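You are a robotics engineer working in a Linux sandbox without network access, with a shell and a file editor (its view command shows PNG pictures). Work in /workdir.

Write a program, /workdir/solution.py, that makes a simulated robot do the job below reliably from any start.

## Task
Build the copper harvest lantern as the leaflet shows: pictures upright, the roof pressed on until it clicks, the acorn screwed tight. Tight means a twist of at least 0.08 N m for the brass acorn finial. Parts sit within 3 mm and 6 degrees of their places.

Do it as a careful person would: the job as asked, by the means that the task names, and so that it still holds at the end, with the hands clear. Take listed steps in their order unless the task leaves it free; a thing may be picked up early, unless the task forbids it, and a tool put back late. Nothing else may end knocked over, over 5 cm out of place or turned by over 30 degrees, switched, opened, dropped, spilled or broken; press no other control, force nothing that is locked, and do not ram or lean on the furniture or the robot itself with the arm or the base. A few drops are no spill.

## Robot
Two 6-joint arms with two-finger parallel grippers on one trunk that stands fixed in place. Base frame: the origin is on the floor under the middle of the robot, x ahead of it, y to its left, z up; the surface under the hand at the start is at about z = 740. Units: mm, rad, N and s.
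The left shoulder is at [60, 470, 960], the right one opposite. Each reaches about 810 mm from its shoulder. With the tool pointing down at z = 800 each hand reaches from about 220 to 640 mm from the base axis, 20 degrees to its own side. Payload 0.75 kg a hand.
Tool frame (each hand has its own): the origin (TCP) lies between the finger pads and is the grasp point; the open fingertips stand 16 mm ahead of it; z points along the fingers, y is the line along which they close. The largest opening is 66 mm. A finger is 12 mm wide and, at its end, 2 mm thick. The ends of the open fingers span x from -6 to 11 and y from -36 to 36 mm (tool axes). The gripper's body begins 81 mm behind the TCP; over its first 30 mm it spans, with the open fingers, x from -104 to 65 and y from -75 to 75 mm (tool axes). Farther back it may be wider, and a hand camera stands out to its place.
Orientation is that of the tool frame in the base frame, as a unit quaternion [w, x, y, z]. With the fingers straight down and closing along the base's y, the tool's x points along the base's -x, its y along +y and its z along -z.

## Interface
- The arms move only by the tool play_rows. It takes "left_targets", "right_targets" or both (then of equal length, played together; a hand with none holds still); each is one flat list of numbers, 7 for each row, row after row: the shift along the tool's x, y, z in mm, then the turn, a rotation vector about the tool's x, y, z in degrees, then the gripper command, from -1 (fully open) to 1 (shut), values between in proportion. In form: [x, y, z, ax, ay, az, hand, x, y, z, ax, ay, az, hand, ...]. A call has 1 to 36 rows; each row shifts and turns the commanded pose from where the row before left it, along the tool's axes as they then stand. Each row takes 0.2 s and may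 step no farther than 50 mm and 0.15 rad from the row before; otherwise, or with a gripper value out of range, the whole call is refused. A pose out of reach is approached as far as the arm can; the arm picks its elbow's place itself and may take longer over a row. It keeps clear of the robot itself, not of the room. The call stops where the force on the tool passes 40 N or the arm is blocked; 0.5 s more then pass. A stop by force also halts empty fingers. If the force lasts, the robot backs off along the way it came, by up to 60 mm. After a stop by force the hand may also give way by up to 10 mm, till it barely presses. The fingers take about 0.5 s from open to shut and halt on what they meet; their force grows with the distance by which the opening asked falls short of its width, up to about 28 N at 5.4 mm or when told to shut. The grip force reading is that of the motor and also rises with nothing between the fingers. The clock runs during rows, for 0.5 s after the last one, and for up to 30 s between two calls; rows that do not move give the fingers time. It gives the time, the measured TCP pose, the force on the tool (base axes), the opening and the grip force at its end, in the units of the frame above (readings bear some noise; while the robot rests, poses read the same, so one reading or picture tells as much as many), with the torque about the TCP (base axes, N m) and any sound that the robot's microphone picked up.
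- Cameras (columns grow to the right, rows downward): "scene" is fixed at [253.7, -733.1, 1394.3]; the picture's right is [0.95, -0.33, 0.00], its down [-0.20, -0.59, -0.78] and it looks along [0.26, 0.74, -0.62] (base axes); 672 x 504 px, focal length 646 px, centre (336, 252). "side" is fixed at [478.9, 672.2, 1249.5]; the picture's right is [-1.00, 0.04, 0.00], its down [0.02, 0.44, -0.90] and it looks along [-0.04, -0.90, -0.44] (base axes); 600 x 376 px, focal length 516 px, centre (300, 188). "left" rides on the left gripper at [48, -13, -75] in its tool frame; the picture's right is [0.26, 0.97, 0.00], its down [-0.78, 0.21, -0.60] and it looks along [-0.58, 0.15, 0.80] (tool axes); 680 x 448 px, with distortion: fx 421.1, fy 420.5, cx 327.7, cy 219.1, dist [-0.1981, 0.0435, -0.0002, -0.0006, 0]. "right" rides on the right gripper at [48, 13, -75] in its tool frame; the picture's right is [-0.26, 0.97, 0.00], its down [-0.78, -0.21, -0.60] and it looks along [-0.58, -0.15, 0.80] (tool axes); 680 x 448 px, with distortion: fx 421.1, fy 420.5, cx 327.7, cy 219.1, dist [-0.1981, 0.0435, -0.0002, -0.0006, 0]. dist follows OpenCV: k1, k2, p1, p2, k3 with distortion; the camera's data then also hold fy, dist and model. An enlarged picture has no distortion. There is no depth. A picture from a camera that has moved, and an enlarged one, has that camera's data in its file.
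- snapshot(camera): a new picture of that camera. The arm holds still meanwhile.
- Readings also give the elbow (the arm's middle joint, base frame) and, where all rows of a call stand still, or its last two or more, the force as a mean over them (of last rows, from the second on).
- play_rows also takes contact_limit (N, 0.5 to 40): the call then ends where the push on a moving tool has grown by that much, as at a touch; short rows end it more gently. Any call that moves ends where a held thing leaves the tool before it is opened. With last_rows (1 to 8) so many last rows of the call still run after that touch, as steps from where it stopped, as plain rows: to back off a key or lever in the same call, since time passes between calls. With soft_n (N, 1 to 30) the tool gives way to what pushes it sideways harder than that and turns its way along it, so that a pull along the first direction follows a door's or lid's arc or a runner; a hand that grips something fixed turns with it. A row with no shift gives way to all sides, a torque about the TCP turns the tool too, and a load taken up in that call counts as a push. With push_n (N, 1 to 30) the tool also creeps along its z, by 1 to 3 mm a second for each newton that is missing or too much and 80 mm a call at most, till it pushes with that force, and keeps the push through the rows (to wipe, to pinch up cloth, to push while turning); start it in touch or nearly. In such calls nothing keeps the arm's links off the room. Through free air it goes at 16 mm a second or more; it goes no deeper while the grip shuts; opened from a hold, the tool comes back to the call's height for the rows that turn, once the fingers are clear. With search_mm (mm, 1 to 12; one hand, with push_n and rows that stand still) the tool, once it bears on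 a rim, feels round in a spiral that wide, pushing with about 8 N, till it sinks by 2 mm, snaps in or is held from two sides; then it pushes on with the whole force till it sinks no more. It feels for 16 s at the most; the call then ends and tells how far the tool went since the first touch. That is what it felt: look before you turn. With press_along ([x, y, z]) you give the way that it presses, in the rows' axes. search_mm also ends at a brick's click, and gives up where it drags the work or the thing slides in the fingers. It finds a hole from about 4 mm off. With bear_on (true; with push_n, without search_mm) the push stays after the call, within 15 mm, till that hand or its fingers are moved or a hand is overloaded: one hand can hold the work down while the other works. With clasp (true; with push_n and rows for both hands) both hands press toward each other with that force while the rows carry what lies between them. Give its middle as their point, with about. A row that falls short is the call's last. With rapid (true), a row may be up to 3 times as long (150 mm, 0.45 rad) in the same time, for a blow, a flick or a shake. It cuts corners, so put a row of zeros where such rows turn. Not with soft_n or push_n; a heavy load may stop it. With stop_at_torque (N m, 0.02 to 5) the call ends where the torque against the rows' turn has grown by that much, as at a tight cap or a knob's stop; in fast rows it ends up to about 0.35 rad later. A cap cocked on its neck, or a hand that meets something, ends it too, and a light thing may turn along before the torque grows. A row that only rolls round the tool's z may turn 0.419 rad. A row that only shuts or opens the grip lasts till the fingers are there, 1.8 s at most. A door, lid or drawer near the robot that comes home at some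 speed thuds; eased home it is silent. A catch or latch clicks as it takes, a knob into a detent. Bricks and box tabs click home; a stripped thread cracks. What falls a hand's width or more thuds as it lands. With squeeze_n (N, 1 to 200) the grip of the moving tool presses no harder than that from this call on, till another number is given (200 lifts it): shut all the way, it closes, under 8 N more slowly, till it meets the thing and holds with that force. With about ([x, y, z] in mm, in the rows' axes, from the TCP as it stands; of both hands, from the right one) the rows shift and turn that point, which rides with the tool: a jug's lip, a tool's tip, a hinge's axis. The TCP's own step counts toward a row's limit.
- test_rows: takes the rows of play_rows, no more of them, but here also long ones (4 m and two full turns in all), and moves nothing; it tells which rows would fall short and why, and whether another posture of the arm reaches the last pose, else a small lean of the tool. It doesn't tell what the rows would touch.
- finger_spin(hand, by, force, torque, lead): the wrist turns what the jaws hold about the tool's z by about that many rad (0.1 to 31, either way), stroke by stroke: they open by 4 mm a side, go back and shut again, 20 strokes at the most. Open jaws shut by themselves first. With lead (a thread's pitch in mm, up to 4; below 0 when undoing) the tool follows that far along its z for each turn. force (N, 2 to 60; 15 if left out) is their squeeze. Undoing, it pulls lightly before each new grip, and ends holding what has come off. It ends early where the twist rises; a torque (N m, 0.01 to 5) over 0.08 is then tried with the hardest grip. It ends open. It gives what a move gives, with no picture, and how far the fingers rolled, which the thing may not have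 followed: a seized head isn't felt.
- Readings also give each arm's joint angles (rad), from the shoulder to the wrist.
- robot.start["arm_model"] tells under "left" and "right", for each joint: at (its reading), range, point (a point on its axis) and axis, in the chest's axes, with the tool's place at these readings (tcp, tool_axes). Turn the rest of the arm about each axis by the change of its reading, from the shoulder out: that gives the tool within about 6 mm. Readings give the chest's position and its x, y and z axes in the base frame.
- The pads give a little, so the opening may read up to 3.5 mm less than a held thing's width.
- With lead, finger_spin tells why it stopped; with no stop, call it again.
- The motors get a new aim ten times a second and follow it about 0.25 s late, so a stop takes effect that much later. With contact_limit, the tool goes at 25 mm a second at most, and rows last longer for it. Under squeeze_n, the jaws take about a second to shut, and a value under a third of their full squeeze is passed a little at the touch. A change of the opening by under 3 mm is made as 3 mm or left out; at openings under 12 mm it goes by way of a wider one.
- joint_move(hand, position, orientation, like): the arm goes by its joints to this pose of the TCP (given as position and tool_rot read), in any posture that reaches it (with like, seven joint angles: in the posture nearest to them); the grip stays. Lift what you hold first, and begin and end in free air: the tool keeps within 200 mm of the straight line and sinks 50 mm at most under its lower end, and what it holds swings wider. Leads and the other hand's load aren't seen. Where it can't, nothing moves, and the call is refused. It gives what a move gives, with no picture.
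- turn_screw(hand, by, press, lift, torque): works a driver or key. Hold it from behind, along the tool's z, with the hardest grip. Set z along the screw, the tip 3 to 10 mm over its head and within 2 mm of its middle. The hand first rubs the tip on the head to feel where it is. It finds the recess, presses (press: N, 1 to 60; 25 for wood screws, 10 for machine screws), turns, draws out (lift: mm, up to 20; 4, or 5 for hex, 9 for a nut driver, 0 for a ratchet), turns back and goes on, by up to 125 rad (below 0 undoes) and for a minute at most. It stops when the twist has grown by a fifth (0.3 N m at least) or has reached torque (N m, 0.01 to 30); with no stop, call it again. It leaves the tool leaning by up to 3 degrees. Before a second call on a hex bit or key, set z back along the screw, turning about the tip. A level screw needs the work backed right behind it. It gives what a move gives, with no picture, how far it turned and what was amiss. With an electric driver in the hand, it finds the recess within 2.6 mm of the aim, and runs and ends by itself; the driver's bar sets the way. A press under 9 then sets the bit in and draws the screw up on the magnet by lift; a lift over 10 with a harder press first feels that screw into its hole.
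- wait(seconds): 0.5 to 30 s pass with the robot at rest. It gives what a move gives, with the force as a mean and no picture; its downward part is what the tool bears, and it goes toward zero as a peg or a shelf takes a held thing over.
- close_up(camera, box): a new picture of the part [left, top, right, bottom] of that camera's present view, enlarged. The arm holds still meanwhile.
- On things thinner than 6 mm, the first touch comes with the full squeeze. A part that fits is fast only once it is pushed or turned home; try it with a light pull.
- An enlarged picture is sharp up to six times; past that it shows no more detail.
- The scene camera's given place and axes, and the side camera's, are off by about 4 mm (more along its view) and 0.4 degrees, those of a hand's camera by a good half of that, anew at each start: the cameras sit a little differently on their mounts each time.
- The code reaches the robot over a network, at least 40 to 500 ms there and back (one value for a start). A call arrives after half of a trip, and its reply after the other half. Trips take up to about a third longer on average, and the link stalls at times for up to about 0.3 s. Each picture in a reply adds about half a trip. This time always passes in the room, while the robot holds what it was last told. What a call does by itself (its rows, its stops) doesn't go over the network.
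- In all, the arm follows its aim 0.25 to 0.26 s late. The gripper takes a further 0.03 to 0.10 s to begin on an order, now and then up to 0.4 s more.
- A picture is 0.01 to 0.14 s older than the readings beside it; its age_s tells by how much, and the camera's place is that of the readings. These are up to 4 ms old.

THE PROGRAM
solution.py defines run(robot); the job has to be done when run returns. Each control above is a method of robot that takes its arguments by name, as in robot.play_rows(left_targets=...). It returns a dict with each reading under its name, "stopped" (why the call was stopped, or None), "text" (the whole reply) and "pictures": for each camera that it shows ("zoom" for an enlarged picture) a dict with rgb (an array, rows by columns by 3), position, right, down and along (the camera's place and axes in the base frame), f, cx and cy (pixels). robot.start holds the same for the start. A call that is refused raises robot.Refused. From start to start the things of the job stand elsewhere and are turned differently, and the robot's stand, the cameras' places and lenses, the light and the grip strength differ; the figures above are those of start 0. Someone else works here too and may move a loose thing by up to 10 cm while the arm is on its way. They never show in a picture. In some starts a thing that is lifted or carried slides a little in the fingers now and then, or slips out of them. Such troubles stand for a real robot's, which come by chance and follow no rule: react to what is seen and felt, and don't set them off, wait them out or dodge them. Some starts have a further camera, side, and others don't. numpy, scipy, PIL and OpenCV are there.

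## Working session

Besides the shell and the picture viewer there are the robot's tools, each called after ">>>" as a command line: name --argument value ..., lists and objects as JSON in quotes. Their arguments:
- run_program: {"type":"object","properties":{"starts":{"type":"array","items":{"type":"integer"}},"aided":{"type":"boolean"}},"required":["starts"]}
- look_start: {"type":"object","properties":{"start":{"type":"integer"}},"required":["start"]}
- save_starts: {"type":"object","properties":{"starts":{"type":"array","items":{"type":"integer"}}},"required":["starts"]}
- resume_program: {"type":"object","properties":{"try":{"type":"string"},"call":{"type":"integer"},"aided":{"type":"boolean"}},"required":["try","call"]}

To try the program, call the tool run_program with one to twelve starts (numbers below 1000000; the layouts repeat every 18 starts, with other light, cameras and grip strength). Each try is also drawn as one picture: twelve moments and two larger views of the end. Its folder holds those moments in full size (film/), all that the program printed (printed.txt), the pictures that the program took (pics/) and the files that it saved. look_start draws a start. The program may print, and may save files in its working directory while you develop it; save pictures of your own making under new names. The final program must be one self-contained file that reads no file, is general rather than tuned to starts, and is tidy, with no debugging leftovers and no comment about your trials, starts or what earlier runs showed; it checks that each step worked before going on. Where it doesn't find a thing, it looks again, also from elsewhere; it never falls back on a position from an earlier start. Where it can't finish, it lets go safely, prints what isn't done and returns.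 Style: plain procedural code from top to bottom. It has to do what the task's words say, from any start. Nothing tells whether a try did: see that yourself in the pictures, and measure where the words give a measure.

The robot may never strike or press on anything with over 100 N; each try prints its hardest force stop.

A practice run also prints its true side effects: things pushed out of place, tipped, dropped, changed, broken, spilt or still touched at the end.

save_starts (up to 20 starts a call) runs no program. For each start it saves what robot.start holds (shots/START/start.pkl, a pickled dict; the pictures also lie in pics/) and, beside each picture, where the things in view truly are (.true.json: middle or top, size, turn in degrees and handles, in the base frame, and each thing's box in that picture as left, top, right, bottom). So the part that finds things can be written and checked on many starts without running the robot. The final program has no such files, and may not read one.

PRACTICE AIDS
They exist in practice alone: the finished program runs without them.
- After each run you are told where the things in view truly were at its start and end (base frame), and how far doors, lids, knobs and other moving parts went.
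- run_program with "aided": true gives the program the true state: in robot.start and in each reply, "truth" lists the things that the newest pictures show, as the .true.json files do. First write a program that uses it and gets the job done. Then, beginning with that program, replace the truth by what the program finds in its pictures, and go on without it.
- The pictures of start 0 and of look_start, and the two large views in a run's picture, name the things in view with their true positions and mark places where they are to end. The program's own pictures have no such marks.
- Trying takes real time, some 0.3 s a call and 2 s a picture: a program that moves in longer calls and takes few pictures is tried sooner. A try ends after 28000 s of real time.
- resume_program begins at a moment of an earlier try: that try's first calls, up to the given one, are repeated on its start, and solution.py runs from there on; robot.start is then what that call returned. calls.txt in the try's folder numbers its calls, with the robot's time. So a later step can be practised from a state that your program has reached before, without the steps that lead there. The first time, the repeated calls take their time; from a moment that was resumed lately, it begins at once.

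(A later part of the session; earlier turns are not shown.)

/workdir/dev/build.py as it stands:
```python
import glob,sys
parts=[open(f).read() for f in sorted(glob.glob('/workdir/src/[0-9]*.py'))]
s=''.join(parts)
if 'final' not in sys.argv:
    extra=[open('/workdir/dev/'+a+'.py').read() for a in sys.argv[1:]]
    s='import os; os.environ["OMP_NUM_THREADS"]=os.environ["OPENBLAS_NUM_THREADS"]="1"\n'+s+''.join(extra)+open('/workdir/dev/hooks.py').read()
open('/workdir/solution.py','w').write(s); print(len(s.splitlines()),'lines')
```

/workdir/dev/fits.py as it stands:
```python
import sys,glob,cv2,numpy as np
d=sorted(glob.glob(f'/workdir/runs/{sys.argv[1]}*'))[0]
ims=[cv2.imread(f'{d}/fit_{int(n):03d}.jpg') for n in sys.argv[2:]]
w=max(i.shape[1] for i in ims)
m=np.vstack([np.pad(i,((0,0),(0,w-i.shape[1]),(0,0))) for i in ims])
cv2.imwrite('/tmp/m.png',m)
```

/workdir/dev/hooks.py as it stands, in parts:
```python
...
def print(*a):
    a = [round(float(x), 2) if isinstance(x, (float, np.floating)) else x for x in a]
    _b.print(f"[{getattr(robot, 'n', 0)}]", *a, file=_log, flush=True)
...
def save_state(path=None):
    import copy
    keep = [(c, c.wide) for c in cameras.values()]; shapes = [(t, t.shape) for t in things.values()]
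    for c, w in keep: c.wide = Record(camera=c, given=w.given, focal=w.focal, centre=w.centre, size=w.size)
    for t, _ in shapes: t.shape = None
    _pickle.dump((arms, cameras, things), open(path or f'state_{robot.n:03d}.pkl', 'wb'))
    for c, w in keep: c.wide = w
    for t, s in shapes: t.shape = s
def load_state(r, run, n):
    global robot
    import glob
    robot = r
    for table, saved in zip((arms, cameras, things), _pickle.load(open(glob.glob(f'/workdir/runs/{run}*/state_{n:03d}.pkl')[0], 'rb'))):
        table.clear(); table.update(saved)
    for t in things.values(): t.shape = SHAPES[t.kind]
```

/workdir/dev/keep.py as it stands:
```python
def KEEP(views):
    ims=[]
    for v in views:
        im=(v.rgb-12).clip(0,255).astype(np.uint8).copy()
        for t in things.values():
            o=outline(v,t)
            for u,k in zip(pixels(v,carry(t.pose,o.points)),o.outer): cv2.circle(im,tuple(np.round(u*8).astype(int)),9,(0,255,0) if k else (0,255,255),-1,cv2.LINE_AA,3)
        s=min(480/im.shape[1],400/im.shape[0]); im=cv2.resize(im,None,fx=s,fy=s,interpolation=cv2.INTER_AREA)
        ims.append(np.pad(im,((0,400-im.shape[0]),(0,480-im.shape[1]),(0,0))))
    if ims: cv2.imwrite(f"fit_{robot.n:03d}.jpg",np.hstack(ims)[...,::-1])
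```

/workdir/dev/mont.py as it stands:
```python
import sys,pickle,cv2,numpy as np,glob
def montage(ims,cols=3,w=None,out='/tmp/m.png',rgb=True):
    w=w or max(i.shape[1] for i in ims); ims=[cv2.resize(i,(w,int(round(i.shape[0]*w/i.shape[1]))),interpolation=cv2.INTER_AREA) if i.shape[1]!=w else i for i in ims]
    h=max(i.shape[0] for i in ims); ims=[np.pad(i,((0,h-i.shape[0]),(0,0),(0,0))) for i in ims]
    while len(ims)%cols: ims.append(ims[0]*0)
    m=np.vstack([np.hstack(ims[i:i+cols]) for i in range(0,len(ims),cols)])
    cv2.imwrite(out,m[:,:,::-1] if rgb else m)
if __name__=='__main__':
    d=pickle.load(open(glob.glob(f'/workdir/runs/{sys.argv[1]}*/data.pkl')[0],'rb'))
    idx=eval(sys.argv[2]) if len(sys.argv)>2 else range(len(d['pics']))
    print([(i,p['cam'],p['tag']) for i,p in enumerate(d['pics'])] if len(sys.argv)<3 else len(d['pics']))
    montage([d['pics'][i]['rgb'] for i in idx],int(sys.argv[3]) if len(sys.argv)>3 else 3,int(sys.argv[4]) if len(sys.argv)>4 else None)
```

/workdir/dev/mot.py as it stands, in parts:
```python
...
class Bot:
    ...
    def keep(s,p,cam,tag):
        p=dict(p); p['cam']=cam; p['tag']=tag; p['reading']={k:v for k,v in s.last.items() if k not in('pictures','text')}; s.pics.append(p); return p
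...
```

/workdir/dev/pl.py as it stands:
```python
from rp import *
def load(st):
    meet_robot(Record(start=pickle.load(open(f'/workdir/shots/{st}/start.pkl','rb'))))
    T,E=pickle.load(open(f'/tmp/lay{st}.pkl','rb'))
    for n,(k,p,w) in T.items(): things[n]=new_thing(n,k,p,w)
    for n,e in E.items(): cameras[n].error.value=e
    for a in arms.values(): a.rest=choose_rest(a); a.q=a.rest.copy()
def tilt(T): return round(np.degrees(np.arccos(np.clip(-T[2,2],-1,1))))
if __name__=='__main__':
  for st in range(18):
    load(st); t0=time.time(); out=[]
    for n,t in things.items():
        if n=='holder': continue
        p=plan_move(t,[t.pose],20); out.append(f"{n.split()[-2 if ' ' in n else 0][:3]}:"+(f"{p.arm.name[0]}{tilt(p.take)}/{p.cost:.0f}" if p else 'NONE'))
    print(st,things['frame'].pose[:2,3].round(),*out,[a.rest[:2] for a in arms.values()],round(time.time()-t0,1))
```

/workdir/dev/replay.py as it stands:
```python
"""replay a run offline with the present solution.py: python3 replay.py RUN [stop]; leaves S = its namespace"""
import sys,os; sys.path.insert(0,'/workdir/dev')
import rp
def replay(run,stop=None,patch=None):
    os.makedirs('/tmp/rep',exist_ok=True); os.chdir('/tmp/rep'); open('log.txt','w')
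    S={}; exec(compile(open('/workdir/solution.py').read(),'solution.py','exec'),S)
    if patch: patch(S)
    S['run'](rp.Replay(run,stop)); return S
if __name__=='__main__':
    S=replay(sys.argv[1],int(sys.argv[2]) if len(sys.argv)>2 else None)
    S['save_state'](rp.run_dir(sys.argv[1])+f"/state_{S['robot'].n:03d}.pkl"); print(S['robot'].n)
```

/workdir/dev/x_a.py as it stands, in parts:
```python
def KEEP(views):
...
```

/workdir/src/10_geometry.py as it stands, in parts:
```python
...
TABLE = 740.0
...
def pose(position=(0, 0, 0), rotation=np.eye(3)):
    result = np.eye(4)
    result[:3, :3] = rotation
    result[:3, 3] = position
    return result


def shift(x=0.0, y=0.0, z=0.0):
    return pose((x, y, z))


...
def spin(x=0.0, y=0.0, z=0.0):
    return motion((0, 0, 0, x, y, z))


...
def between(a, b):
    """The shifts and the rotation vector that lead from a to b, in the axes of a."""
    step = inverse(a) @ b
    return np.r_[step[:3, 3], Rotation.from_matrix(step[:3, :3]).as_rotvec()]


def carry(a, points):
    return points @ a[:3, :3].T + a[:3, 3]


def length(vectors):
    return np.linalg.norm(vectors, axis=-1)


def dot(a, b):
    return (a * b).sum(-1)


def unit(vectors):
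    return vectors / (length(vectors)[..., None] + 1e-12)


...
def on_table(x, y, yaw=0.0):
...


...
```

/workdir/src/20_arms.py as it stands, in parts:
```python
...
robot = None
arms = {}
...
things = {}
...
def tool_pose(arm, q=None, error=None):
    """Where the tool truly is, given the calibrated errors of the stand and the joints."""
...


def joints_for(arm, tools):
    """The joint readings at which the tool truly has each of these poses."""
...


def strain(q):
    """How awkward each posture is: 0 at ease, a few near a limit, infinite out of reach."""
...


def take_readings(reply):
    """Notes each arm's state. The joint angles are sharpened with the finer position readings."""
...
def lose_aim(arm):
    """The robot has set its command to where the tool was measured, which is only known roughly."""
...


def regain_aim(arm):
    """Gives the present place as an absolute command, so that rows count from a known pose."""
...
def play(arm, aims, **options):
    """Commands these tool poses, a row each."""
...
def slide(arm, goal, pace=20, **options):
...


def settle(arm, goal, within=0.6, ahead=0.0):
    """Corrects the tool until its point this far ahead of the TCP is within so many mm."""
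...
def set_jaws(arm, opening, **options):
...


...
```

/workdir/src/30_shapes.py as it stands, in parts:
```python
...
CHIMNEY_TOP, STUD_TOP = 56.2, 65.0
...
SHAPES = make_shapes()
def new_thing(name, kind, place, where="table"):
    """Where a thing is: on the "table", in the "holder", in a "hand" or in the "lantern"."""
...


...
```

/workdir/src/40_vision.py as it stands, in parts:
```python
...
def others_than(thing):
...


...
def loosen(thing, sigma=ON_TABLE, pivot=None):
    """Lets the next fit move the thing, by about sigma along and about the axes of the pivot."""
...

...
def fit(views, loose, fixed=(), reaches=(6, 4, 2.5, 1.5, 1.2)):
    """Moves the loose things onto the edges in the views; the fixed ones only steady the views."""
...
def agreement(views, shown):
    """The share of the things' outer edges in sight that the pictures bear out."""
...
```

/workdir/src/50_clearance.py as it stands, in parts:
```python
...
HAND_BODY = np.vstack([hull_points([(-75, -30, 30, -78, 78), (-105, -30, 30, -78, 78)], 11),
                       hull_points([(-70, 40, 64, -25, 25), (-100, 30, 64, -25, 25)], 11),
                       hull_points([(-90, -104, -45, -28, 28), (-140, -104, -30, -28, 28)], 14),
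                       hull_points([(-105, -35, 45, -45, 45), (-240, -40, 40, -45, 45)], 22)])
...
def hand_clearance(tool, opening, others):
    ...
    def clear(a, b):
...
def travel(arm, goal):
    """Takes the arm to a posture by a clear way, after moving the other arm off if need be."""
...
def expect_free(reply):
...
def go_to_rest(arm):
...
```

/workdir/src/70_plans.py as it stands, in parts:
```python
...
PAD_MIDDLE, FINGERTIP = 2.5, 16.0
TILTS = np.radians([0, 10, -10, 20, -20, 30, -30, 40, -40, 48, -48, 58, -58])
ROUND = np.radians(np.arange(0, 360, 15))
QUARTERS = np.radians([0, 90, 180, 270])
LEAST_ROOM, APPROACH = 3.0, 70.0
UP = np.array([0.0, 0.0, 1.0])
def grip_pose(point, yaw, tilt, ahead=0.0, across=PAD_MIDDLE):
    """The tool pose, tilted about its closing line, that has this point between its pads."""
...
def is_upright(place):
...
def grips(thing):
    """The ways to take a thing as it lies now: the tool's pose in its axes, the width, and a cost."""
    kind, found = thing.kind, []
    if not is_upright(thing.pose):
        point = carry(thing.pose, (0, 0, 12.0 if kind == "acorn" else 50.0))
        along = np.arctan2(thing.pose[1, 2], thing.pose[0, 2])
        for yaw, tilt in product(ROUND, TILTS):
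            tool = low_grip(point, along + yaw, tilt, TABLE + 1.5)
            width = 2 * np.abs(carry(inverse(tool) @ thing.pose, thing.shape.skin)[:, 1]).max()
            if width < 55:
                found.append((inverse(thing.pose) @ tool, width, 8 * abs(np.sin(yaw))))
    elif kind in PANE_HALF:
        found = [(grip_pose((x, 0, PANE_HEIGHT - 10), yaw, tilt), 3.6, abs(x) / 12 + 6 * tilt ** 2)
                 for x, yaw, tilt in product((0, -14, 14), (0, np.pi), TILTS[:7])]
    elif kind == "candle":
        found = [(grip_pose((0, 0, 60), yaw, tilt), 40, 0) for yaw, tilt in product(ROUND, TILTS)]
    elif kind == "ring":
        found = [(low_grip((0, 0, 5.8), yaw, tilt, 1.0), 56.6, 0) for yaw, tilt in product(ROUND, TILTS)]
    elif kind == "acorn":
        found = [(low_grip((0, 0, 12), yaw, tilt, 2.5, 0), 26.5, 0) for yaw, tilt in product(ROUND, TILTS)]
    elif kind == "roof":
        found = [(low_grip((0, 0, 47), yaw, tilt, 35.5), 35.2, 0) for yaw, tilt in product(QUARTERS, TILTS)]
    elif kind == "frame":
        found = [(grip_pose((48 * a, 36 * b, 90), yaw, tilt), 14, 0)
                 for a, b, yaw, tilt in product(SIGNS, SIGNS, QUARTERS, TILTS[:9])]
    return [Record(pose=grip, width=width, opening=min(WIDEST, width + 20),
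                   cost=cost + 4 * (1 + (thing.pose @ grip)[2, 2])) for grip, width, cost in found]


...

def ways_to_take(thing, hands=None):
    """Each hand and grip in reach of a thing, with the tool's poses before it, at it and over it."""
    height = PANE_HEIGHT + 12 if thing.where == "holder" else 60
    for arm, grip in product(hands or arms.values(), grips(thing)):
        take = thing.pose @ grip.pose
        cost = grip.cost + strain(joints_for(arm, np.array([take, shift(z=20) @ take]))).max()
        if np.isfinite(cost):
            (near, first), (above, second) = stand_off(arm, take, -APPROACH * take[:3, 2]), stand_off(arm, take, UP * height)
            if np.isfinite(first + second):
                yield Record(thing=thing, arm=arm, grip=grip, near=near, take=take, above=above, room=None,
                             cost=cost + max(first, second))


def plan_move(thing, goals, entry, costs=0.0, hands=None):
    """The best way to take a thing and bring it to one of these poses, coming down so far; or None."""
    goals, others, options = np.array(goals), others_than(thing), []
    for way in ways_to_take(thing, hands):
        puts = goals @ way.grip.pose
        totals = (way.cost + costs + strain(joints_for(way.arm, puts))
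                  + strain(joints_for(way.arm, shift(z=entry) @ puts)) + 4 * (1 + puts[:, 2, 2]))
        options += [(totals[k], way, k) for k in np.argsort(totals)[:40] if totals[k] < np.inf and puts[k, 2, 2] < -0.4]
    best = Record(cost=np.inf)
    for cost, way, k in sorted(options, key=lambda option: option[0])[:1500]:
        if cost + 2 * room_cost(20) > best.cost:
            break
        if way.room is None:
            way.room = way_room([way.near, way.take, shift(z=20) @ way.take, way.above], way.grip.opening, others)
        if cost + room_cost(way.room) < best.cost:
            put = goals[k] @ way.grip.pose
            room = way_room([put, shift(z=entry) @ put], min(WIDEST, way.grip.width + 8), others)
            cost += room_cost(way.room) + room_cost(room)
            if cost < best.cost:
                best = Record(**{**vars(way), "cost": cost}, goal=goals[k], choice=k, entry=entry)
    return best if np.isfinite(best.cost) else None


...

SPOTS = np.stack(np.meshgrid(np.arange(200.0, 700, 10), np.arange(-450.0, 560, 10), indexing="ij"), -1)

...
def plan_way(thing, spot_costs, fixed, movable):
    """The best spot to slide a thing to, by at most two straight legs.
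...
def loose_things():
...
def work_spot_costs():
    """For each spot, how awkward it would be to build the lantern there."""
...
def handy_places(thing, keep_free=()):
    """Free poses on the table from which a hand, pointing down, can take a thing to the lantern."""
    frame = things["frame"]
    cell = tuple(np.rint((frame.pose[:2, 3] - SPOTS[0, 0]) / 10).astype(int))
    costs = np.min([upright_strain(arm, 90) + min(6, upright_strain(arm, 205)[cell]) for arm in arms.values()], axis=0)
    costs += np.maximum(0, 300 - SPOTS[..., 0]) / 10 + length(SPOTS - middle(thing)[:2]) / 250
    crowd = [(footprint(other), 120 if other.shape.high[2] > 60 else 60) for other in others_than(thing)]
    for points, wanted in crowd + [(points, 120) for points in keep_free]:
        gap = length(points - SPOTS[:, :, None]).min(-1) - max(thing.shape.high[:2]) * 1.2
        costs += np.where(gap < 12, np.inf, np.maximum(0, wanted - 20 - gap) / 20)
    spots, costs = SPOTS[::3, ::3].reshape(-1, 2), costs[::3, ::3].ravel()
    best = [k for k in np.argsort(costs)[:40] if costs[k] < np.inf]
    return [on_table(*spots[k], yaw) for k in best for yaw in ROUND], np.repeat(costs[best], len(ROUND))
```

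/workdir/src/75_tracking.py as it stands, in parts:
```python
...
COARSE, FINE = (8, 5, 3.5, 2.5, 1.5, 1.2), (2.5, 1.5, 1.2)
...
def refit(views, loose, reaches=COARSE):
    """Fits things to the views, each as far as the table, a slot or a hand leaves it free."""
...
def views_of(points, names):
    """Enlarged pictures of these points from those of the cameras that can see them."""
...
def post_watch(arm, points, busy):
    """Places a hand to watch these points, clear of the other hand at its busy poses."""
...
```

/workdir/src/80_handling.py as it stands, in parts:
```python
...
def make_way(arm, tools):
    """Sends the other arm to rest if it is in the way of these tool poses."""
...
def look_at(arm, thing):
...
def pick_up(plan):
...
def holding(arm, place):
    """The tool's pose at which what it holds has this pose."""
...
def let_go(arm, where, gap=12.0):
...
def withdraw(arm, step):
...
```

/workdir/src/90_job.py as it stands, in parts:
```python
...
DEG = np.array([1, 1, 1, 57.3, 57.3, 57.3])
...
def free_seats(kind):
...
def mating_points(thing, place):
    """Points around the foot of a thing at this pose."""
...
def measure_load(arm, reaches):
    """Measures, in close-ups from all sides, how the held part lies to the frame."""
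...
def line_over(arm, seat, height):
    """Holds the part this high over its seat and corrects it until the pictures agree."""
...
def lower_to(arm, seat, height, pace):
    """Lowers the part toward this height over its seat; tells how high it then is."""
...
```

```bash
cd /workdir; head -2 runs/017_start0/calls.txt; tail -2 runs/017_start0/calls.txt; cat > dev/x_b.py <<'E'
def show(reply): print('   >>',[l for l in reply['text'].split('\n') if not l.startswith(('left_','right_','chest','left j','right j'))])
def run(r):
    load_state(r,'017',57)
    thing=things['roof']; arm=arms['left']; frame=things['frame']
    seat=min(free_seats('roof'),key=lambda s:length(between(frame.pose@s,thing.pose)[3:]))
    set_jaws(arm.other,66)
    lower_to(arm, seat, -2, 3)
    measure_load(arm,FINE)
    let_go(arm,'lantern',20)
    withdraw(arm,UP*60)
    best=min(((strain(joints_for(a,T)),k,a,T) for k,(a,y) in enumerate(product(arms.values(),QUARTERS)) for T in [thing.pose@grip_pose((0,0,CHIMNEY_TOP),y,0,FINGERTIP)]),key=lambda c:c[:2])
    _,_,arm,T=best; print(arm.name,best[0])
    post_watch(arm.other,mating_points(thing,thing.pose),[T,shift(z=40)@T])
    arm.asked=18
    travel(arm,joints_for(arm,shift(z=40)@T)); slide(arm,shift(z=4)@T,8); settle(arm,shift(z=4)@T)
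    save_state()
    for f in (8,14,20,25,30):
        reply=play(arm,[arm.aim]*10,push_n=f); show(reply)
        print(f,between(T,tool_pose(arm))*DEG,arm.force)
        views=views_of(mating_points(thing,thing.pose),cameras); b=thing.pose
        fit(views,[loosen(thing,([2]*3,[.03]*3)),loosen(frame)],reaches=FINE); print('roof in frame',between(frame.pose@seat,thing.pose)*DEG,frame.pose[:3,3]); KEEP(views)
    lose_aim(arm); regain_aim(arm); withdraw(arm,UP*50)
    save_state()
E
python3 dev/build.py keep x_b
```

```text
1 6.2 s play_rows
2 7.0 s joint_move
439 619.3 s close_up
440 619.4 s close_up
1667 lines
```

>>> resume_program --try "017_start0" --call 408

```text
start 0: the program ran to its end; ended at 644 s after 46 calls; force stops 0; side effects: none; picture: runs/018_start0/film.png
truly, at the start (base frame, mm): copper lantern frame middle [433.0, -64.0, 804.0], turned -108.0 degrees; slim flameless candle middle [303.0, -191.0, 787.0], turned 74.0 degrees; red berry ring middle [483.0, 68.0, 746.0], turned 41.0 degrees; wide pumpkin pane middle [543.0, -274.0, 803.0], turned -110.0 degrees; wide pumpkin pane middle [471.0, -248.0, 803.0], turned -110.0 degrees; narrow leaf pane middle [507.0, -261.0, 803.0], turned -110.0 degrees; narrow leaf pane middle [436.0, -234.0, 803.0], turned -110.0 degrees; copper lantern roof middle [625.0, 83.0, 772.0], turned -98.0 degrees; brass acorn finial middle [638.0, -207.0, 752.0], turned 47.0 degrees; pane holder middle [491.0, -255.0, 752.0], turned -110.0 degrees
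truly, at the end (base frame, mm): copper lantern frame middle [305.0, -35.0, 804.0], turned -109.0 degrees; slim flameless candle middle [305.0, -35.0, 803.0], turned -155.0 degrees; red berry ring middle [306.0, -36.0, 768.0], turned -67.0 degrees; wide pumpkin pane middle [271.0, -23.0, 811.0], turned 71.0 degrees; wide pumpkin pane middle [339.0, -47.0, 811.0], turned -109.0 degrees; narrow leaf pane middle [321.0, 10.0, 811.0], turned 161.0 degrees; narrow leaf pane middle [289.0, -81.0, 811.0], turned -19.0 degrees; copper lantern roof middle [305.0, -35.0, 894.0], turned -109.0 degrees; brass acorn finial middle [638.0, -207.0, 752.0], turned 47.0 degrees; pane holder middle [490.0, -255.0, 752.0], turned -110.0 degrees
```

```bash
cd /workdir/runs/018_start0; cut -c1-300 log.txt; ls *.jpg *.pkl| tr '\n' ' '
```

```text
[2]    lower -2 [ 0.29 -0.97  0.45 -0.13  0.03  0.04] [ 0.8 -3.9  0.9] None
[5]    measure [-0.22  0.4   0.16  0.22 -0.04  0.1 ] [ 0.12 -0.08  0.05  0.01 -0.    0.03] [('right', 0.62, 0.77), ('left', 0.94, 0.0), ('side', 0.88, 0.67)]
[9] right 0.0
[19]    >> ['time_s: 626.3']
[19] 8 [-3.74 -1.38 -0.03  0.18 -1.48  0.18] [1.  2.6 9.7]
[23] roof in frame [ 0.58 -0.21  0.36  0.08  0.09  0.16] [297.4  -34.1  740.75]
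[24]    >> ['time_s: 629.5']
[24] 14 [-4.17 -1.32  0.12  0.38 -1.97  0.1 ] [ 1.1  1.8 17.3]
[28] roof in frame [ 0.71 -0.2   0.19  0.05  0.27  0.13] [297.43 -34.01 740.8 ]
[29]    >> ['time_s: 632.7', 'heard: snap']
[29] 20 [-3.56 -1.28  0.87  0.38 -2.18  0.13] [-2.  -1.9 22.7]
[33] roof in frame [ 0.1  -0.06 -0.76  0.08  0.24  0.1 ] [297.79 -33.8  740.84]
[34]    >> ['time_s: 635.9']
[34] 25 [-4.39 -1.49  0.63  0.38 -2.63  0.19] [-2.7 -4.3 27.7]
[38] roof in frame [ 0.22 -0.04 -0.67  0.06  0.35  0.11] [298.09 -33.19 740.91]
[39]    >> ['time_s: 639.0']
[39] 30 [-5.99 -1.6  -0.01  0.59 -3.35  0.12] [-2.5 -2.3 32.5]
[43] roof in frame [ 0.74  0.03 -0.52  0.06  0.67  0.08] [298.48 -32.46 740.96]
[46] cpu 2
fit_005.jpg fit_023.jpg fit_028.jpg fit_033.jpg fit_038.jpg fit_043.jpg state_018.pkl state_046.pkl tape.pkl 
```

```bash
cd /workdir
cat >> src/80_handling.py <<'E'
def set_down(plan):
    """Stands what the hand holds on the table at the plan's goal."""
    arm, thing = plan.arm, plan.thing
    make_way(arm, [shift(z=height) @ holding(arm, plan.goal) for height in (0, plan.entry)])
    travel(arm, joints_for(arm, holding(arm, shift(z=plan.entry) @ plan.goal)))
    views = views_of(carry(thing.pose, thing.shape.skin), cameras)
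    b = thing.pose
    refit(views, [thing])
    print("   in hand", between(b, thing.pose) * DEG, [(v.camera.name, round(float(agreement([v], [thing])), 2)) for v in views])
    KEEP(views)
    expect_free(slide(arm, holding(arm, shift(z=6) @ plan.goal), 12))
    settle(arm, holding(arm, shift(z=6) @ plan.goal), 1.0)
    expect_free(slide(arm, holding(arm, shift(z=-3) @ plan.goal), 3, free=False))
    print("   set down", between(plan.goal, thing.pose) * DEG)
    let_go(arm, "table", 16)
    thing.pose = pose(np.r_[thing.pose[:2, 3], plan.goal[2, 3]], plan.goal[:3, :3])
    withdraw(arm, -APPROACH * tool_pose(arm)[:3, 2])
    look_at(arm, thing)


E
cat > dev/x_b.py <<'E'
def show(reply): print('   >>',[l for l in reply['text'].split('\n') if not l.startswith(('left_','right_','chest','left j','right j'))])
def run(r):
    load_state(r,'018',46)
    thing=things['acorn']
    for a in arms.values(): a.asked=66; go_to_rest(a)
    goals,costs=handy_places(thing)
    plan=plan_move(thing,goals,40,costs)
    if plan is None:
        print('lying first')
        plan=plan_move(thing,[g@thing.shape.rests[0] for g in goals],40,costs)
        print(plan.arm.name,plan.goal[:3,3],plan.cost,np.degrees(np.arccos(-plan.take[2,2])))
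        pick_up(plan); set_down(plan)
        goals,costs=handy_places(thing)
        plan=plan_move(thing,goals,40,costs)
    print(plan.arm.name,plan.goal[:3,3],plan.cost,np.degrees(np.arccos(-plan.take[2,2])),np.degrees(np.arccos(-(plan.goal@plan.grip.pose)[2,2])))
    pick_up(plan); set_down(plan)
    KEEP(views_of(carry(thing.pose, thing.shape.skin), cameras))
    save_state()
E
python3 dev/build.py keep x_b; tail -1 runs/018_start0/calls.txt
```

```text
1682 lines
454 643.8 s play_rows
```

>>> resume_program --try "018_start0" --call 454

```text
start 0: the program ran to its end; ended at 707 s after 27 calls; force stops 0; side effects: none; picture: runs/019_start0/film.png
truly, at the start (base frame, mm): copper lantern frame middle [433.0, -64.0, 804.0], turned -108.0 degrees; slim flameless candle middle [303.0, -191.0, 787.0], turned 74.0 degrees; red berry ring middle [483.0, 68.0, 746.0], turned 41.0 degrees; wide pumpkin pane middle [543.0, -274.0, 803.0], turned -110.0 degrees; wide pumpkin pane middle [471.0, -248.0, 803.0], turned -110.0 degrees; narrow leaf pane middle [507.0, -261.0, 803.0], turned -110.0 degrees; narrow leaf pane middle [436.0, -234.0, 803.0], turned -110.0 degrees; copper lantern roof middle [625.0, 83.0, 772.0], turned -98.0 degrees; brass acorn finial middle [638.0, -207.0, 752.0], turned 47.0 degrees; pane holder middle [491.0, -255.0, 752.0], turned -110.0 degrees
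truly, at the end (base frame, mm): copper lantern frame middle [305.0, -35.0, 804.0], turned -109.0 degrees; slim flameless candle middle [305.0, -35.0, 803.0], turned -155.0 degrees; red berry ring middle [306.0, -36.0, 768.0], turned -67.0 degrees; wide pumpkin pane middle [271.0, -23.0, 811.0], turned 71.0 degrees; wide pumpkin pane middle [339.0, -47.0, 811.0], turned -109.0 degrees; narrow leaf pane middle [321.0, 10.0, 811.0], turned 161.0 degrees; narrow leaf pane middle [289.0, -81.0, 811.0], turned -19.0 degrees; copper lantern roof middle [305.0, -35.0, 894.0], turned -109.0 degrees; brass acorn finial middle [597.0, -363.0, 752.0], turned -60.0 degrees; pane holder middle [490.0, -255.0, 752.0], turned -110.0 degrees; lantern leaflet middle [808.0, -144.0, 873.0], turned -87.0 degrees
CRASH AttributeError("'NoneType' object has no attribute 'arm'")
```

```bash
cd /workdir/runs/019_start0; cut -c1-300 log.txt; ls *.jpg *.pkl| tr '\n' ' '; python3 /workdir/dev/fits.py 019 $(ls fit*.jpg | sed 's/fit_0*//;s/.jpg//')
```

```text
[3] lying first
[3] right [ 573.  -360.   754.3] 11.8 30.0
[5]    look acorn [-0.14  0.44  0.89  1.01  0.    0.12] 0.72
[10]    take miss [0.23 0.31 0.85 0.02 0.13 0.12]
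[12]    width 32.5 [-0.31  0.46  0.83 -0.04 -0.04 -0.08]
[18]    in hand [-0.32  0.14 -1.19  0.18  0.18  0.12] [('scene', 0.75), ('right', 0.81)]
[22]    set down [-0.25  0.32  1.65 -0.01 -0.75  0.09]
[27]    look acorn [-0.05 -0.11  0.32  1.39 -0.    0.17] 0.78
[27] Traceback (most recent call last):
  File "solution.py", line 1665, in run
    try: _run(r if type(r).__name__ == 'Replay' else _Tape(r))
         ~~~~^^^^^^^^^^^^^^^^^^^^^^^^^^^^^^^^^^^^^^^^^^^^^^^^^
  File "solution.py", line 1634, in run
    print(plan.arm.name,plan.goal[:3,3],plan.cost,np.degrees(np.arccos(-plan.take[2,2])),np.degrees(np.arccos(-(plan.goal@plan.grip.pose)[2,2])))
          ^^^^^^^^
AttributeError: 'NoneType' object has no attribute 'arm'

[27] cpu 4
fit_018.jpg tape.pkl 
```

```bash
cd /workdir/dev; cat > st.py <<'E'
from rp import *
def state(run,n):
    for table, saved in zip((arms, cameras, things), pickle.load(open(glob.glob(f'/workdir/runs/{run}*/state_{n:03d}.pkl')[0], 'rb'))):
        table.clear(); table.update(saved)
    for t in things.values(): t.shape = SHAPES[t.kind]
def tilt(T): return round(np.degrees(np.arccos(np.clip(-T[2,2],-1,1))))
E
python3 - <<'E'
from st import *
state('018',46); t=things['acorn']; print(t.pose)
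goals,costs=handy_places(t); print([(g[:2,3].tolist(),round(c,1)) for g,c in zip(goals[::24],costs[::24])][:14])
t.pose=on_table(573,-360,0)@t.shape.rests[0]
for yaw in (0,90,180,270):
  t.pose=on_table(450,-380,np.radians(yaw))@t.shape.rests[0]
  out=[]
  for w in ways_to_take(t):
    put=goals[0]@w.grip.pose
    if put[2,2]<-.4: out.append((tilt(w.take),tilt(put),round(w.grip.width),round(float(hand_clearance(w.take,w.grip.opening,others_than(t))),1),round(float(hand_clearance(put,35,[])),1)))
  print(yaw,out)
E
```

```text
[[   0.03   -0.96   -0.29  637.38]
 [  -0.11   -0.29    0.95 -220.69]
 [  -0.99   -0.     -0.12  754.19]
 [   0.      0.      0.      1.  ]]
[([590.0, -360.0], np.float64(0.6)), ([470.0, -120.0], np.float64(0.7)), ([500.0, -120.0], np.float64(0.7)), ([530.0, -150.0], np.float64(0.7)), ([590.0, -330.0], np.float64(0.8)), ([590.0, -390.0], np.float64(0.8)), ([560.0, -390.0], np.float64(0.8)), ([470.0, -90.0], np.float64(0.8)), ([530.0, -390.0], np.float64(0.9)), ([590.0, -420.0], np.float64(0.9)), ([560.0, -420.0], np.float64(0.9)), ([500.0, -390.0], np.float64(0.9)), ([530.0, -420.0], np.float64(1.0)), ([620.0, -390.0], np.float64(1.0))]
0 [(40, 57, 28, 5.8, 5.2), (48, 49, 28, 1.7, 4.3), (40, 58, 30, 5.8, -0.3), (48, 51, 30, 1.7, -0.6), (40, 63, 31, 2.0, -6.5), (48, 56, 31, -6.0, -4.3), (48, 64, 34, -8.0, -18.4), (58, 58, 34, -23.6, -9.6), (48, 64, 34, 5.1, -21.2), (58, 58, 34, 4.0, -12.0), (40, 63, 32, 5.2, -31.8), (48, 56, 32, 5.1, -15.1), (58, 48, 32, 4.0, -5.1), (40, 58, 31, 5.2, -27.0), (48, 51, 31, 5.1, -8.4), (58, 41, 31, 4.0, -1.5), (40, 63, 31, 5.2, -31.8), (48, 56, 31, -4.0, -15.1), (48, 64, 34, -6.0, -21.2), (58, 58, 34, -10.0, -12.0), (48, 64, 34, 1.7, -18.4), (58, 58, 34, -23.6, -9.6), (40, 63, 32, 5.8, -6.5), (48, 56, 32, 1.7, -4.3), (58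, 48, 32, -23.6, -5.7), (40, 58, 31, 5.8, -0.3), (48, 51, 31, 1.7, -0.6)]
90 [(40, 57, 28, -6.0, 5.2), (48, 49, 28, -10.0, 4.3), (58, 39, 28, -23.6, 2.7), (40, 58, 30, -6.0, -0.3), (48, 51, 30, -8.0, -0.6), (58, 41, 30, -23.6, -2.1), (40, 63, 31, 2.0, -6.5), (48, 56, 31, -6.0, -4.3), (58, 48, 31, -23.6, -5.7), (48, 64, 34, 1.7, -18.4), (58, 58, 34, -23.6, -9.6), (48, 64, 34, -6.0, -21.2), (58, 58, 34, -10.0, -12.0), (40, 63, 32, 5.2, -31.8), (48, 56, 32, -6.0, -15.1), (58, 48, 32, -10.0, -5.1), (40, 58, 31, 5.2, -27.0), (48, 51, 31, -6.0, -8.4), (58, 41, 31, -10.0, -1.5), (40, 57, 28, 5.2, -20.5), (48, 49, 28, -6.0, -1.2), (58, 39, 28, -10.0, 3.3), (40, 58, 30, 5.2, -27.0), (48, 51, 30, -6.0, -8.4), (58, 41, 30, -10.0, -1.5), (40, 63, 31, 5.2, -31.8), (48, 56, 31, 0.0, -15.1), (58, 48, 31, -4.0, -5.1), (48, 64, 34, 5.1, -21.2), (58, 58, 34, 4.0, -12.0), (48, 64, 34, -8.0, -18.4), (40, 63, 32, -6.0, -6.5), (48, 56, 32, -10.0, -4.3), (58, 48, 32, -23.6, -5.7), (40, 58, 31, -6.0, -0.3), (48, 51, 31, -10.0, -0.6), (58, 41, 31, -23.6, -2.1)]
180 [(40, 63, 31, 5.8, -6.5), (48, 56, 31, 1.7, -4.3), (58, 48, 31, -23.6, -5.7), (48, 64, 34, 1.7, -18.4), (58, 58, 34, -23.6, -9.6), (48, 64, 34, 5.1, -21.2), (58, 58, 34, 2.0, -12.0), (40, 63, 32, 5.2, -31.8), (48, 56, 32, 5.1, -15.1), (58, 48, 32, 4.0, -5.1), (40, 58, 31, 5.2, -27.0), (48, 51, 31, 5.1, -8.4), (58, 41, 31, 4.0, -1.5), (40, 63, 31, 5.2, -31.8), (48, 64, 34, 5.1, -21.2), (48, 64, 34, 1.7, -18.4), (58, 58, 34, -23.6, -9.6), (40, 63, 32, 5.8, -6.5), (48, 56, 32, 1.7, -4.3), (58, 48, 32, -23.6, -5.7), (40, 58, 31, 5.8, -0.3), (48, 51, 31, 1.7, -0.6), (58, 41, 31, -23.6, -2.1)]
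270 [(40, 57, 28, 5.8, 5.2), (48, 49, 28, 1.7, 4.3), (58, 39, 28, -23.6, 2.7), (40, 58, 30, 5.8, -0.3), (48, 51, 30, 1.7, -0.6), (58, 41, 30, -23.6, -2.1), (40, 63, 31, 5.8, -6.5), (48, 56, 31, 1.7, -4.3), (58, 48, 31, -23.6, -5.7), (48, 64, 34, 1.7, -18.4), (58, 58, 34, -23.6, -9.6), (48, 64, 34, 5.1, -21.2), (40, 63, 32, 5.2, -31.8), (48, 56, 32, 5.1, -15.1), (58, 48, 32, 4.0, -5.1), (40, 58, 31, 5.2, -27.0), (48, 51, 31, 5.1, -8.4), (58, 41, 31, 4.0, -1.5), (40, 57, 28, 5.2, -20.5), (48, 49, 28, 5.1, -1.2), (58, 39, 28, 4.0, 3.3), (40, 58, 30, 5.2, -27.0), (48, 51, 30, 5.1, -8.4), (58, 41, 30, 4.0, -1.5), (40, 63, 31, 5.2, -31.8), (48, 56, 31, 5.1, -15.1), (58, 48, 31, 4.0, -5.1), (48, 64, 34, 5.1, -21.2), (58, 58, 34, 4.0, -12.0), (48, 64, 34, 1.7, -18.4), (58, 58, 34, -23.6, -9.6), (40, 63, 32, 5.8, -6.5), (48, 56, 32, 1.7, -4.3), (58, 48, 32, -23.6, -5.7), (40, 58, 31, 5.8, -0.3), (48, 51, 31, 1.7, -0.6), (58, 41, 31, -23.6, -2.1)]
```

```bash
cd /workdir; python3 - <<'E'
s=open('src/70_plans.py').read()
s=s.replace('def plan_move(thing, goals, entry, costs=0.0, hands=None):','def plan_move(thing, goals, entry, costs=0.0, tilt=1.15):')
s=s.replace('''coming down so far; or None."""
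    goals,''','''or None.

    It comes down from the entry's height, with the tool tilted no more than given.
    """
    goals,''').replace("poses, or None.\n","poses, or None.\n")
s=s.replace("ways_to_take(thing, hands):\n        puts","ways_to_take(thing):\n        puts")
s=s.replace("def ways_to_take(thing, hands=None):","def ways_to_take(thing):").replace("product(hands or arms.values(), grips(thing))","product(arms.values(), grips(thing))")
s=s.replace('''        options += [(totals[k], way, k) for k in np.argsort(totals)[:40] if totals[k] < np.inf and puts[k, 2, 2] < -0.4]
''','''        if -puts[0, 2, 2] > np.cos(tilt) and carry(puts[0], HAND_BODY)[:, 2].min() > TABLE - 1:
            options += [(totals[k], way, k) for k in np.argsort(totals)[:60] if totals[k] < np.inf]
''')
s=s.replace("        if np.isfinite(cost):\n            (near","        if np.isfinite(cost) and carry(take, HAND_BODY)[:, 2].min() > TABLE - 1:\n            (near")
s=s.replace("[:1500]","[:3000]")
s=s.replace("TILTS = np.radians([0, 10, -10, 20, -20, 30, -30, 40, -40, 48, -48, 58, -58])","TILTS = np.radians([0, 10, -10, 20, -20, 30, -30, 40, -40, 44, -44, 50, -50, 55, -55])")
s=s.replace("np.arange(-450.0, 560, 10)","np.arange(-380.0, 490, 10)")
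s=s.replace('''    return [on_table(*spots[k], yaw) for k in best for yaw in ROUND], np.repeat(costs[best], len(ROUND))
''','''    return np.array([on_table(*spots[k], yaw) for k in best for yaw in ROUND]), np.repeat(costs[best], len(ROUND))


def plan_relay(thing, keep_free=()):
    """How to stand a thing on a handy spot; failing that, how to lay it so that it can be stood up."""
    goals, costs = handy_places(thing, keep_free)
    plan = plan_move(thing, goals, 40, costs)
    if plan is not None or is_upright(thing.pose):
        return plan
    lying = goals @ next(rest for rest in thing.shape.rests if not is_upright(rest))
    facing = np.max([dot(unit(arm.shoulder - lying[:, :3, 3]), lying[:, :3, 2]) for arm in arms.values()], axis=0)
    lying_costs = costs + 6 * (1 - facing)
    for _ in range(8):
        plan = plan_move(thing, lying, 40, lying_costs)
        if plan is None or plan_move(new_thing(thing.name, thing.kind, plan.goal), goals, 40, costs):
            break
        lying_costs[length(lying[:, :3, 3] - plan.goal[:3, 3]) < 50] = np.inf
    return plan
''')
open('src/70_plans.py','w').write(s)
E
grep -n -A6 "def plan_move" src/70_plans.py; cd dev; cat > pl3.py <<'E'
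from pl import *
for st in range(18):
    load(st); t0=time.time(); f=things['frame']
    cost,way,block=plan_way(f,work_spot_costs(),[things['holder']],loose_things())
    f.pose[:2,3]=way[-1]
    for n in list(things):
        if n not in('frame','holder','acorn'): del things[n]
    t=things['acorn']; out=[t.pose[:2,3].round()]
    for k in range(3):
        p=plan_relay(t)
        if p is None: out.append('NONE'); break
        out.append(f"{p.arm.name[0]} {tilt(p.take)}->{tilt(p.goal@p.grip.pose)} w{p.grip.width:.0f} {p.goal[:2,3].round()} c{p.cost:.1f}"); t.pose=p.goal
        if is_upright(t.pose): break
    p=plan_move(t,[f.pose@shift(z=178)@spin(z=y) for y in ROUND],25,tilt=.05)
    print(st,*out,p and (p.arm.name,round(p.cost,1)),round(time.time()-t0,1))
E
python3 pl3.py
```

```text
93:def plan_move(thing, goals, entry, costs=0.0, tilt=1.15):
94-    """The best way to take a thing and bring it to one of these poses, or None.
95-
96-    It comes down from the entry's height, with the tool tilted no more than given.
97-    """
98-    goals, others, options = np.array(goals), others_than(thing), []
99-    for way in ways_to_take(thing):
0 [ 638. -221.] r 40->40 w32 [ 448. -395.] c12.5 r 40->57 w28 [ 500. -380.] c7.5 ('right', np.float64(2.1)) 7.6
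1 [564.  11.] r 40->40 w28 [ 508. -305.] c11.7 r 40->57 w28 [ 500. -290.] c7.7 ('right', np.float64(2.1)) 4.2
2 [ 584. -136.] r 40->40 w32 [ 568. -305.] c11.9 r 50->47 w28 [ 560. -290.] c9.0 ('right', np.float64(2.1)) 4.6
3 [482. -33.] r 10->10 w28 [ 478. -125.] c5.7 l 44->53 w28 [470. -80.] c16.4 ('right', np.float64(2.5)) 2.7
4 [428. -10.] r 20->20 w28 [ 478. -155.] c7.3 r 40->57 w28 [ 500. -110.] c9.3 ('right', np.float64(2.7)) 3.1
5 [586.  51.] l 40->40 w41 [478. 205.] c14.8 l 50->47 w28 [470. 190.] c9.2 ('left', np.float64(2.4)) 6.6
6 [444. -61.] r 0->0 w28 [ 568. -275.] c5.8 r 50->47 w28 [ 560. -260.] c9.9 ('right', np.float64(2.1)) 4.4
7 [578. 125.] l 30->30 w28 [508. 175.] c6.9 l 40->57 w28 [500. 160.] c10.0 ('left', np.float64(3.0)) 2.5
8 [352. 239.] l 40->57 w28 [410. 220.] c7.6 ('left', np.float64(2.6)) 1.7
9 [ 557. -171.] r 10->10 w28 [ 538. -215.] c5.2 r 40->57 w28 [ 530. -200.] c8.0 ('right', np.float64(2.1)) 2.9
10 [350. -50.] NONE None 2.0
11 [314. 165.] r 30->30 w28 [ 418. -305.] c10.6 r 44->53 w28 [ 410. -290.] c8.3 ('right', np.float64(2.1)) 10.9
12 [611.  62.] l 40->57 w28 [500. 160.] c9.0 ('left', np.float64(2.1)) 1.1
13 [390.  78.] l 40->57 w28 [380. 130.] c7.8 ('left', np.float64(3.1)) 1.6
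14 [400. 176.] l 40->57 w28 [410. 160.] c9.7 ('left', np.float64(4.2)) 1.4
15 [312.  77.] r 50->50 w30 [ 478. -275.] c14.5 r 50->47 w28 [ 470. -260.] c8.3 ('right', np.float64(2.1)) 3.2
16 [ 310. -123.] r 0->0 w28 [ 328. -155.] c5.1 r 40->57 w28 [ 350. -110.] c7.8 ('right', np.float64(2.1)) 3.6
17 [615. 117.] l 44->53 w28 [530. 190.] c9.8 ('left', np.float64(3.9)) 1.3
```

```bash
cd /workdir; cat > dev/x_b.py <<'E'
def show(reply): print('   >>',[l for l in reply['text'].split('\n') if not l.startswith(('left_','right_','chest','left j','right j'))])
def run(r):
    load_state(r,'018',46)
    thing=things['acorn']
    for a in arms.values(): a.asked=66; go_to_rest(a)
    while not is_upright(thing.pose):
        plan=plan_relay(thing)
        print(plan.arm.name,plan.goal[:3,3],plan.cost,np.degrees(np.arccos(-plan.take[2,2])),np.degrees(np.arccos(-(plan.goal@plan.grip.pose)[2,2])))
        pick_up(plan); set_down(plan)
    KEEP(views_of(carry(thing.pose, thing.shape.skin), cameras))
    roof=things['roof']; frame=things['frame']
    seats=[shift(z=121.5+CHIMNEY_TOP)@spin(z=y) for y in ROUND]
    plan=plan_move(thing,[frame.pose@s for s in seats],30,tilt=.05); arm=plan.arm; seat=seats[plan.choice]
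    puts = [shift(z=height) @ plan.goal @ plan.grip.pose for height in (9, 30, 0)]
    post_watch(arm.other, mating_points(thing, shift(z=9) @ plan.goal), puts + [plan.near, plan.take, plan.above])
    pick_up(plan)
    travel(arm, joints_for(arm, holding(arm, shift(z=30) @ frame.pose @ seat)))
    line_over(arm, seat, 14)
    save_state()
    for h in (8,4,0):
        lower_to(arm,seat,h,2)
    measure_load(arm,FINE)
    save_state()
    for k in range(3):
        reply=take_readings(robot.finger_spin(hand=arm.name,by=8.0,force=15,torque=0.12,lead=1.0)); show(reply)
        print(between(frame.pose@seat,thing.pose)*DEG)
E
python3 dev/build.py keep x_b
```

```text
1711 lines
```

>>> resume_program --try "018_start0" --call 454

```text
start 0: the program ran to its end; ended at 749 s after 52 calls; force stops 0; side effects: none; picture: runs/020_start0/film.png
truly, at the start (base frame, mm): copper lantern frame middle [433.0, -64.0, 804.0], turned -108.0 degrees; slim flameless candle middle [303.0, -191.0, 787.0], turned 74.0 degrees; red berry ring middle [483.0, 68.0, 746.0], turned 41.0 degrees; wide pumpkin pane middle [543.0, -274.0, 803.0], turned -110.0 degrees; wide pumpkin pane middle [471.0, -248.0, 803.0], turned -110.0 degrees; narrow leaf pane middle [507.0, -261.0, 803.0], turned -110.0 degrees; narrow leaf pane middle [436.0, -234.0, 803.0], turned -110.0 degrees; copper lantern roof middle [625.0, 83.0, 772.0], turned -98.0 degrees; brass acorn finial middle [638.0, -207.0, 752.0], turned 47.0 degrees; pane holder middle [491.0, -255.0, 752.0], turned -110.0 degrees
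truly, at the end (base frame, mm): copper lantern frame middle [305.0, -35.0, 804.0], turned -109.0 degrees; slim flameless candle middle [305.0, -35.0, 803.0], turned -155.0 degrees; red berry ring middle [306.0, -36.0, 768.0], turned -67.0 degrees; wide pumpkin pane middle [271.0, -23.0, 811.0], turned 71.0 degrees; wide pumpkin pane middle [339.0, -47.0, 811.0], turned -109.0 degrees; narrow leaf pane middle [321.0, 10.0, 811.0], turned 161.0 degrees; narrow leaf pane middle [289.0, -81.0, 811.0], turned -19.0 degrees; copper lantern roof middle [305.0, -35.0, 894.0], turned -109.0 degrees; brass acorn finial middle [508.0, -382.0, 758.0], turned -64.0 degrees; pane holder middle [490.0, -255.0, 752.0], turned -110.0 degrees; lantern leaflet middle [808.0, -144.0, 873.0], turned -87.0 degrees
CRASH AttributeError("'NoneType' object has no attribute 'arm'")
```

```bash
cd /workdir/runs/020_start0; cut -c1-400 log.txt; ls *.jpg *.pkl| tr '\n' ' '; python3 /workdir/dev/fits.py 020 $(ls fit*.jpg | sed 's/fit_0*//;s/.jpg//' | sed -n '2p;3p;4p;$p')
```

```text
[3] right [ 448.5  -394.72  754.3 ] 12.56 30.0 30.0
[5]    look acorn [-0.13  0.59  0.85  1.02  0.    0.12] 0.72
[13]    take miss [-0.32  0.48  0.17 -0.29 -0.15 -0.2 ]
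[15]    width 32.5 [-0.11 -1.26  0.2   0.2  -0.16 -0.12]
[20]    in hand [-1.17 -0.19 -0.49  0.19 -0.07 -0.11] [('right', 0.83), ('side', 0.77)]
[25]    set down [-0.89 -1.03 -0.73  0.12 -0.16 -0.47]
[30]    look acorn [ 0.01 -0.17 -0.37  0.35 -0.    0.04] 0.76
[30] right [ 500. -380.  740.] 8.15 40.0 56.83
[33]    look acorn [-0.03  0.87 -0.11  1.64  0.    0.2 ] 0.81
[35]    take miss [ 0.58 -0.6  -0.26 -0.08  0.    0.38]
[37]    width 25.8 [ 0.59 -0.6  -0.27 -0.08 -0.01  0.39]
[42]    in hand [-1.11  0.66  0.6  -0.02  0.48  0.02] [('right', 0.77), ('side', 0.75)]
[45]    set down [-1.07 -1.65  0.89 -0.23 -0.13 -0.17]
[50]    look acorn [ 1.8  -0.74  0.05  0.    0.   -1.44] 0.63
[52] Traceback (most recent call last):
  File "solution.py", line 1694, in run
    try: _run(r if type(r).__name__ == 'Replay' else _Tape(r))
         ~~~~^^^^^^^^^^^^^^^^^^^^^^^^^^^^^^^^^^^^^^^^^^^^^^^^^
  File "solution.py", line 1653, in run
    plan=plan_move(thing,[frame.pose@s for s in seats],30,tilt=.05); arm=plan.arm; seat=seats[plan.choice]
                                                                         ^^^^^^^^
AttributeError: 'NoneType' object has no attribute 'arm'

[52] cpu 14
fit_020.jpg fit_042.jpg fit_052.jpg tape.pkl 
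```

```bash
cd /workdir; python3 dev/replay.py 020; sed -i 's/low_grip((0, 0, 12), yaw, tilt, 2.5, 0)/low_grip((0, 0, 12), yaw, tilt, 4.5, 0)/' src/70_plans.py
python3 - <<'E'
s=open('/workdir/dev/x_b.py').read()
s=s.replace("load_state(r,'018',46)","load_state(r,'020',52)")
a=s.index("    for a in arms.values(): a.asked"); b=s.index("    roof=")
open('/workdir/dev/x_b.py','w').write(s[:a]+s[b:])
E
python3 dev/build.py keep x_b; tail -1 runs/020_start0/calls.txt
```

```text
CRASH AttributeError("'NoneType' object has no attribute 'arm'")
52
1705 lines
506 749.0 s close_up
```

>>> resume_program --try "020_start0" --call 506

```text
start 0: the program ran to its end; ended at 962 s after 31 calls; force stops 0; side effects: none; picture: runs/021_start0/film.png
truly, at the start (base frame, mm): copper lantern frame middle [433.0, -64.0, 804.0], turned -108.0 degrees; slim flameless candle middle [303.0, -191.0, 787.0], turned 74.0 degrees; red berry ring middle [483.0, 68.0, 746.0], turned 41.0 degrees; wide pumpkin pane middle [543.0, -274.0, 803.0], turned -110.0 degrees; wide pumpkin pane middle [471.0, -248.0, 803.0], turned -110.0 degrees; narrow leaf pane middle [507.0, -261.0, 803.0], turned -110.0 degrees; narrow leaf pane middle [436.0, -234.0, 803.0], turned -110.0 degrees; copper lantern roof middle [625.0, 83.0, 772.0], turned -98.0 degrees; brass acorn finial middle [638.0, -207.0, 752.0], turned 47.0 degrees; pane holder middle [491.0, -255.0, 752.0], turned -110.0 degrees
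truly, at the end (base frame, mm): copper lantern frame middle [306.0, -33.0, 804.0], turned -115.0 degrees; slim flameless candle middle [306.0, -33.0, 803.0], turned -161.0 degrees; red berry ring middle [306.0, -34.0, 768.0], turned -73.0 degrees; wide pumpkin pane middle [274.0, -17.0, 811.0], turned 65.0 degrees; wide pumpkin pane middle [339.0, -48.0, 811.0], turned -115.0 degrees; narrow leaf pane middle [327.0, 11.0, 811.0], turned 155.0 degrees; narrow leaf pane middle [286.0, -76.0, 811.0], turned -25.0 degrees; copper lantern roof middle [306.0, -33.0, 894.0], turned -115.0 degrees; brass acorn finial middle [306.0, -33.0, 942.0], turned -166.0 degrees; pane holder middle [490.0, -255.0, 752.0], turned -110.0 degrees
```

```bash
cd /workdir/runs/021_start0; cut -c1-400 log.txt; ls *.jpg *.pkl| tr '\n' ' '; python3 /workdir/dev/fits.py 021 $(ls fit*.jpg | sed 's/fit_0*//;s/.jpg//' | sed -n '1p;$p')
```

```text
[3]    look acorn [-0.03 -0.01 -0.03 -0.   -0.   -0.47] 0.63
[7]    take miss [-0.23  0.29  0.28  0.14  0.02 -0.22]
[9]    width 25.8 [-0.95  0.47  0.12  0.04 -0.16 -0.16]
[22]    measure [ 0.28 -0.31  1.49 -0.06  0.01 -0.  ] [-0.08 -0.23 -0.    0.    0.   -0.44] [('scene', 0.66, 0.44), ('right', 0.69, 0.0), ('left', 0.67, 0.0)]
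[22]    over [-0.37  0.04  2.03 -0.2   0.11  0.51]
[23]    lower 8 [ 0.44 -0.17  7.22 -0.05  0.04 -0.22] [ 1.   2.  -0.2] None
[24]    lower 4 [ 0.57 -0.23  7.24 -0.11 -0.13  0.03] [2.  5.2 4.9] None
[25]    lower 0 [ 0.79 -0.31  7.09 -0.14 -0.72 -0.01] [-0.4 -0.4  5.3] None
[28]    measure [-0.05  0.39  0.23  1.03  0.63 -0.  ] [ 0.07 -0.15  0.   -0.   -0.    0.14] [('scene', 0.69, 0.55), ('right', 0.7, 0.0), ('left', 0.75, 0.0)]
[29]    >> ['time_s: 866.2', 'fingers rolled: 1.152', 'strokes: 4']
[29] [   1.1    -6.02  -16.14    1.99    0.89 -128.99]
[30]    >> ['time_s: 906.3', 'fingers rolled: 0.0', 'strokes: 0', 'stopped: the grip shut on nothing']
[30] [   4.01   -2.62  -26.9     1.74    2.35 -129.1 ]
[31]    >> ['time_s: 961.5', 'fingers rolled: 0.0', 'strokes: 2', 'stopped: the twist at the wrist rose to the torque asked for']
[31] [   6.76   -8.22  -27.98    1.2     2.6  -129.56]
[31] cpu 4
fit_022.jpg fit_028.jpg state_022.pkl state_028.pkl tape.pkl 
```

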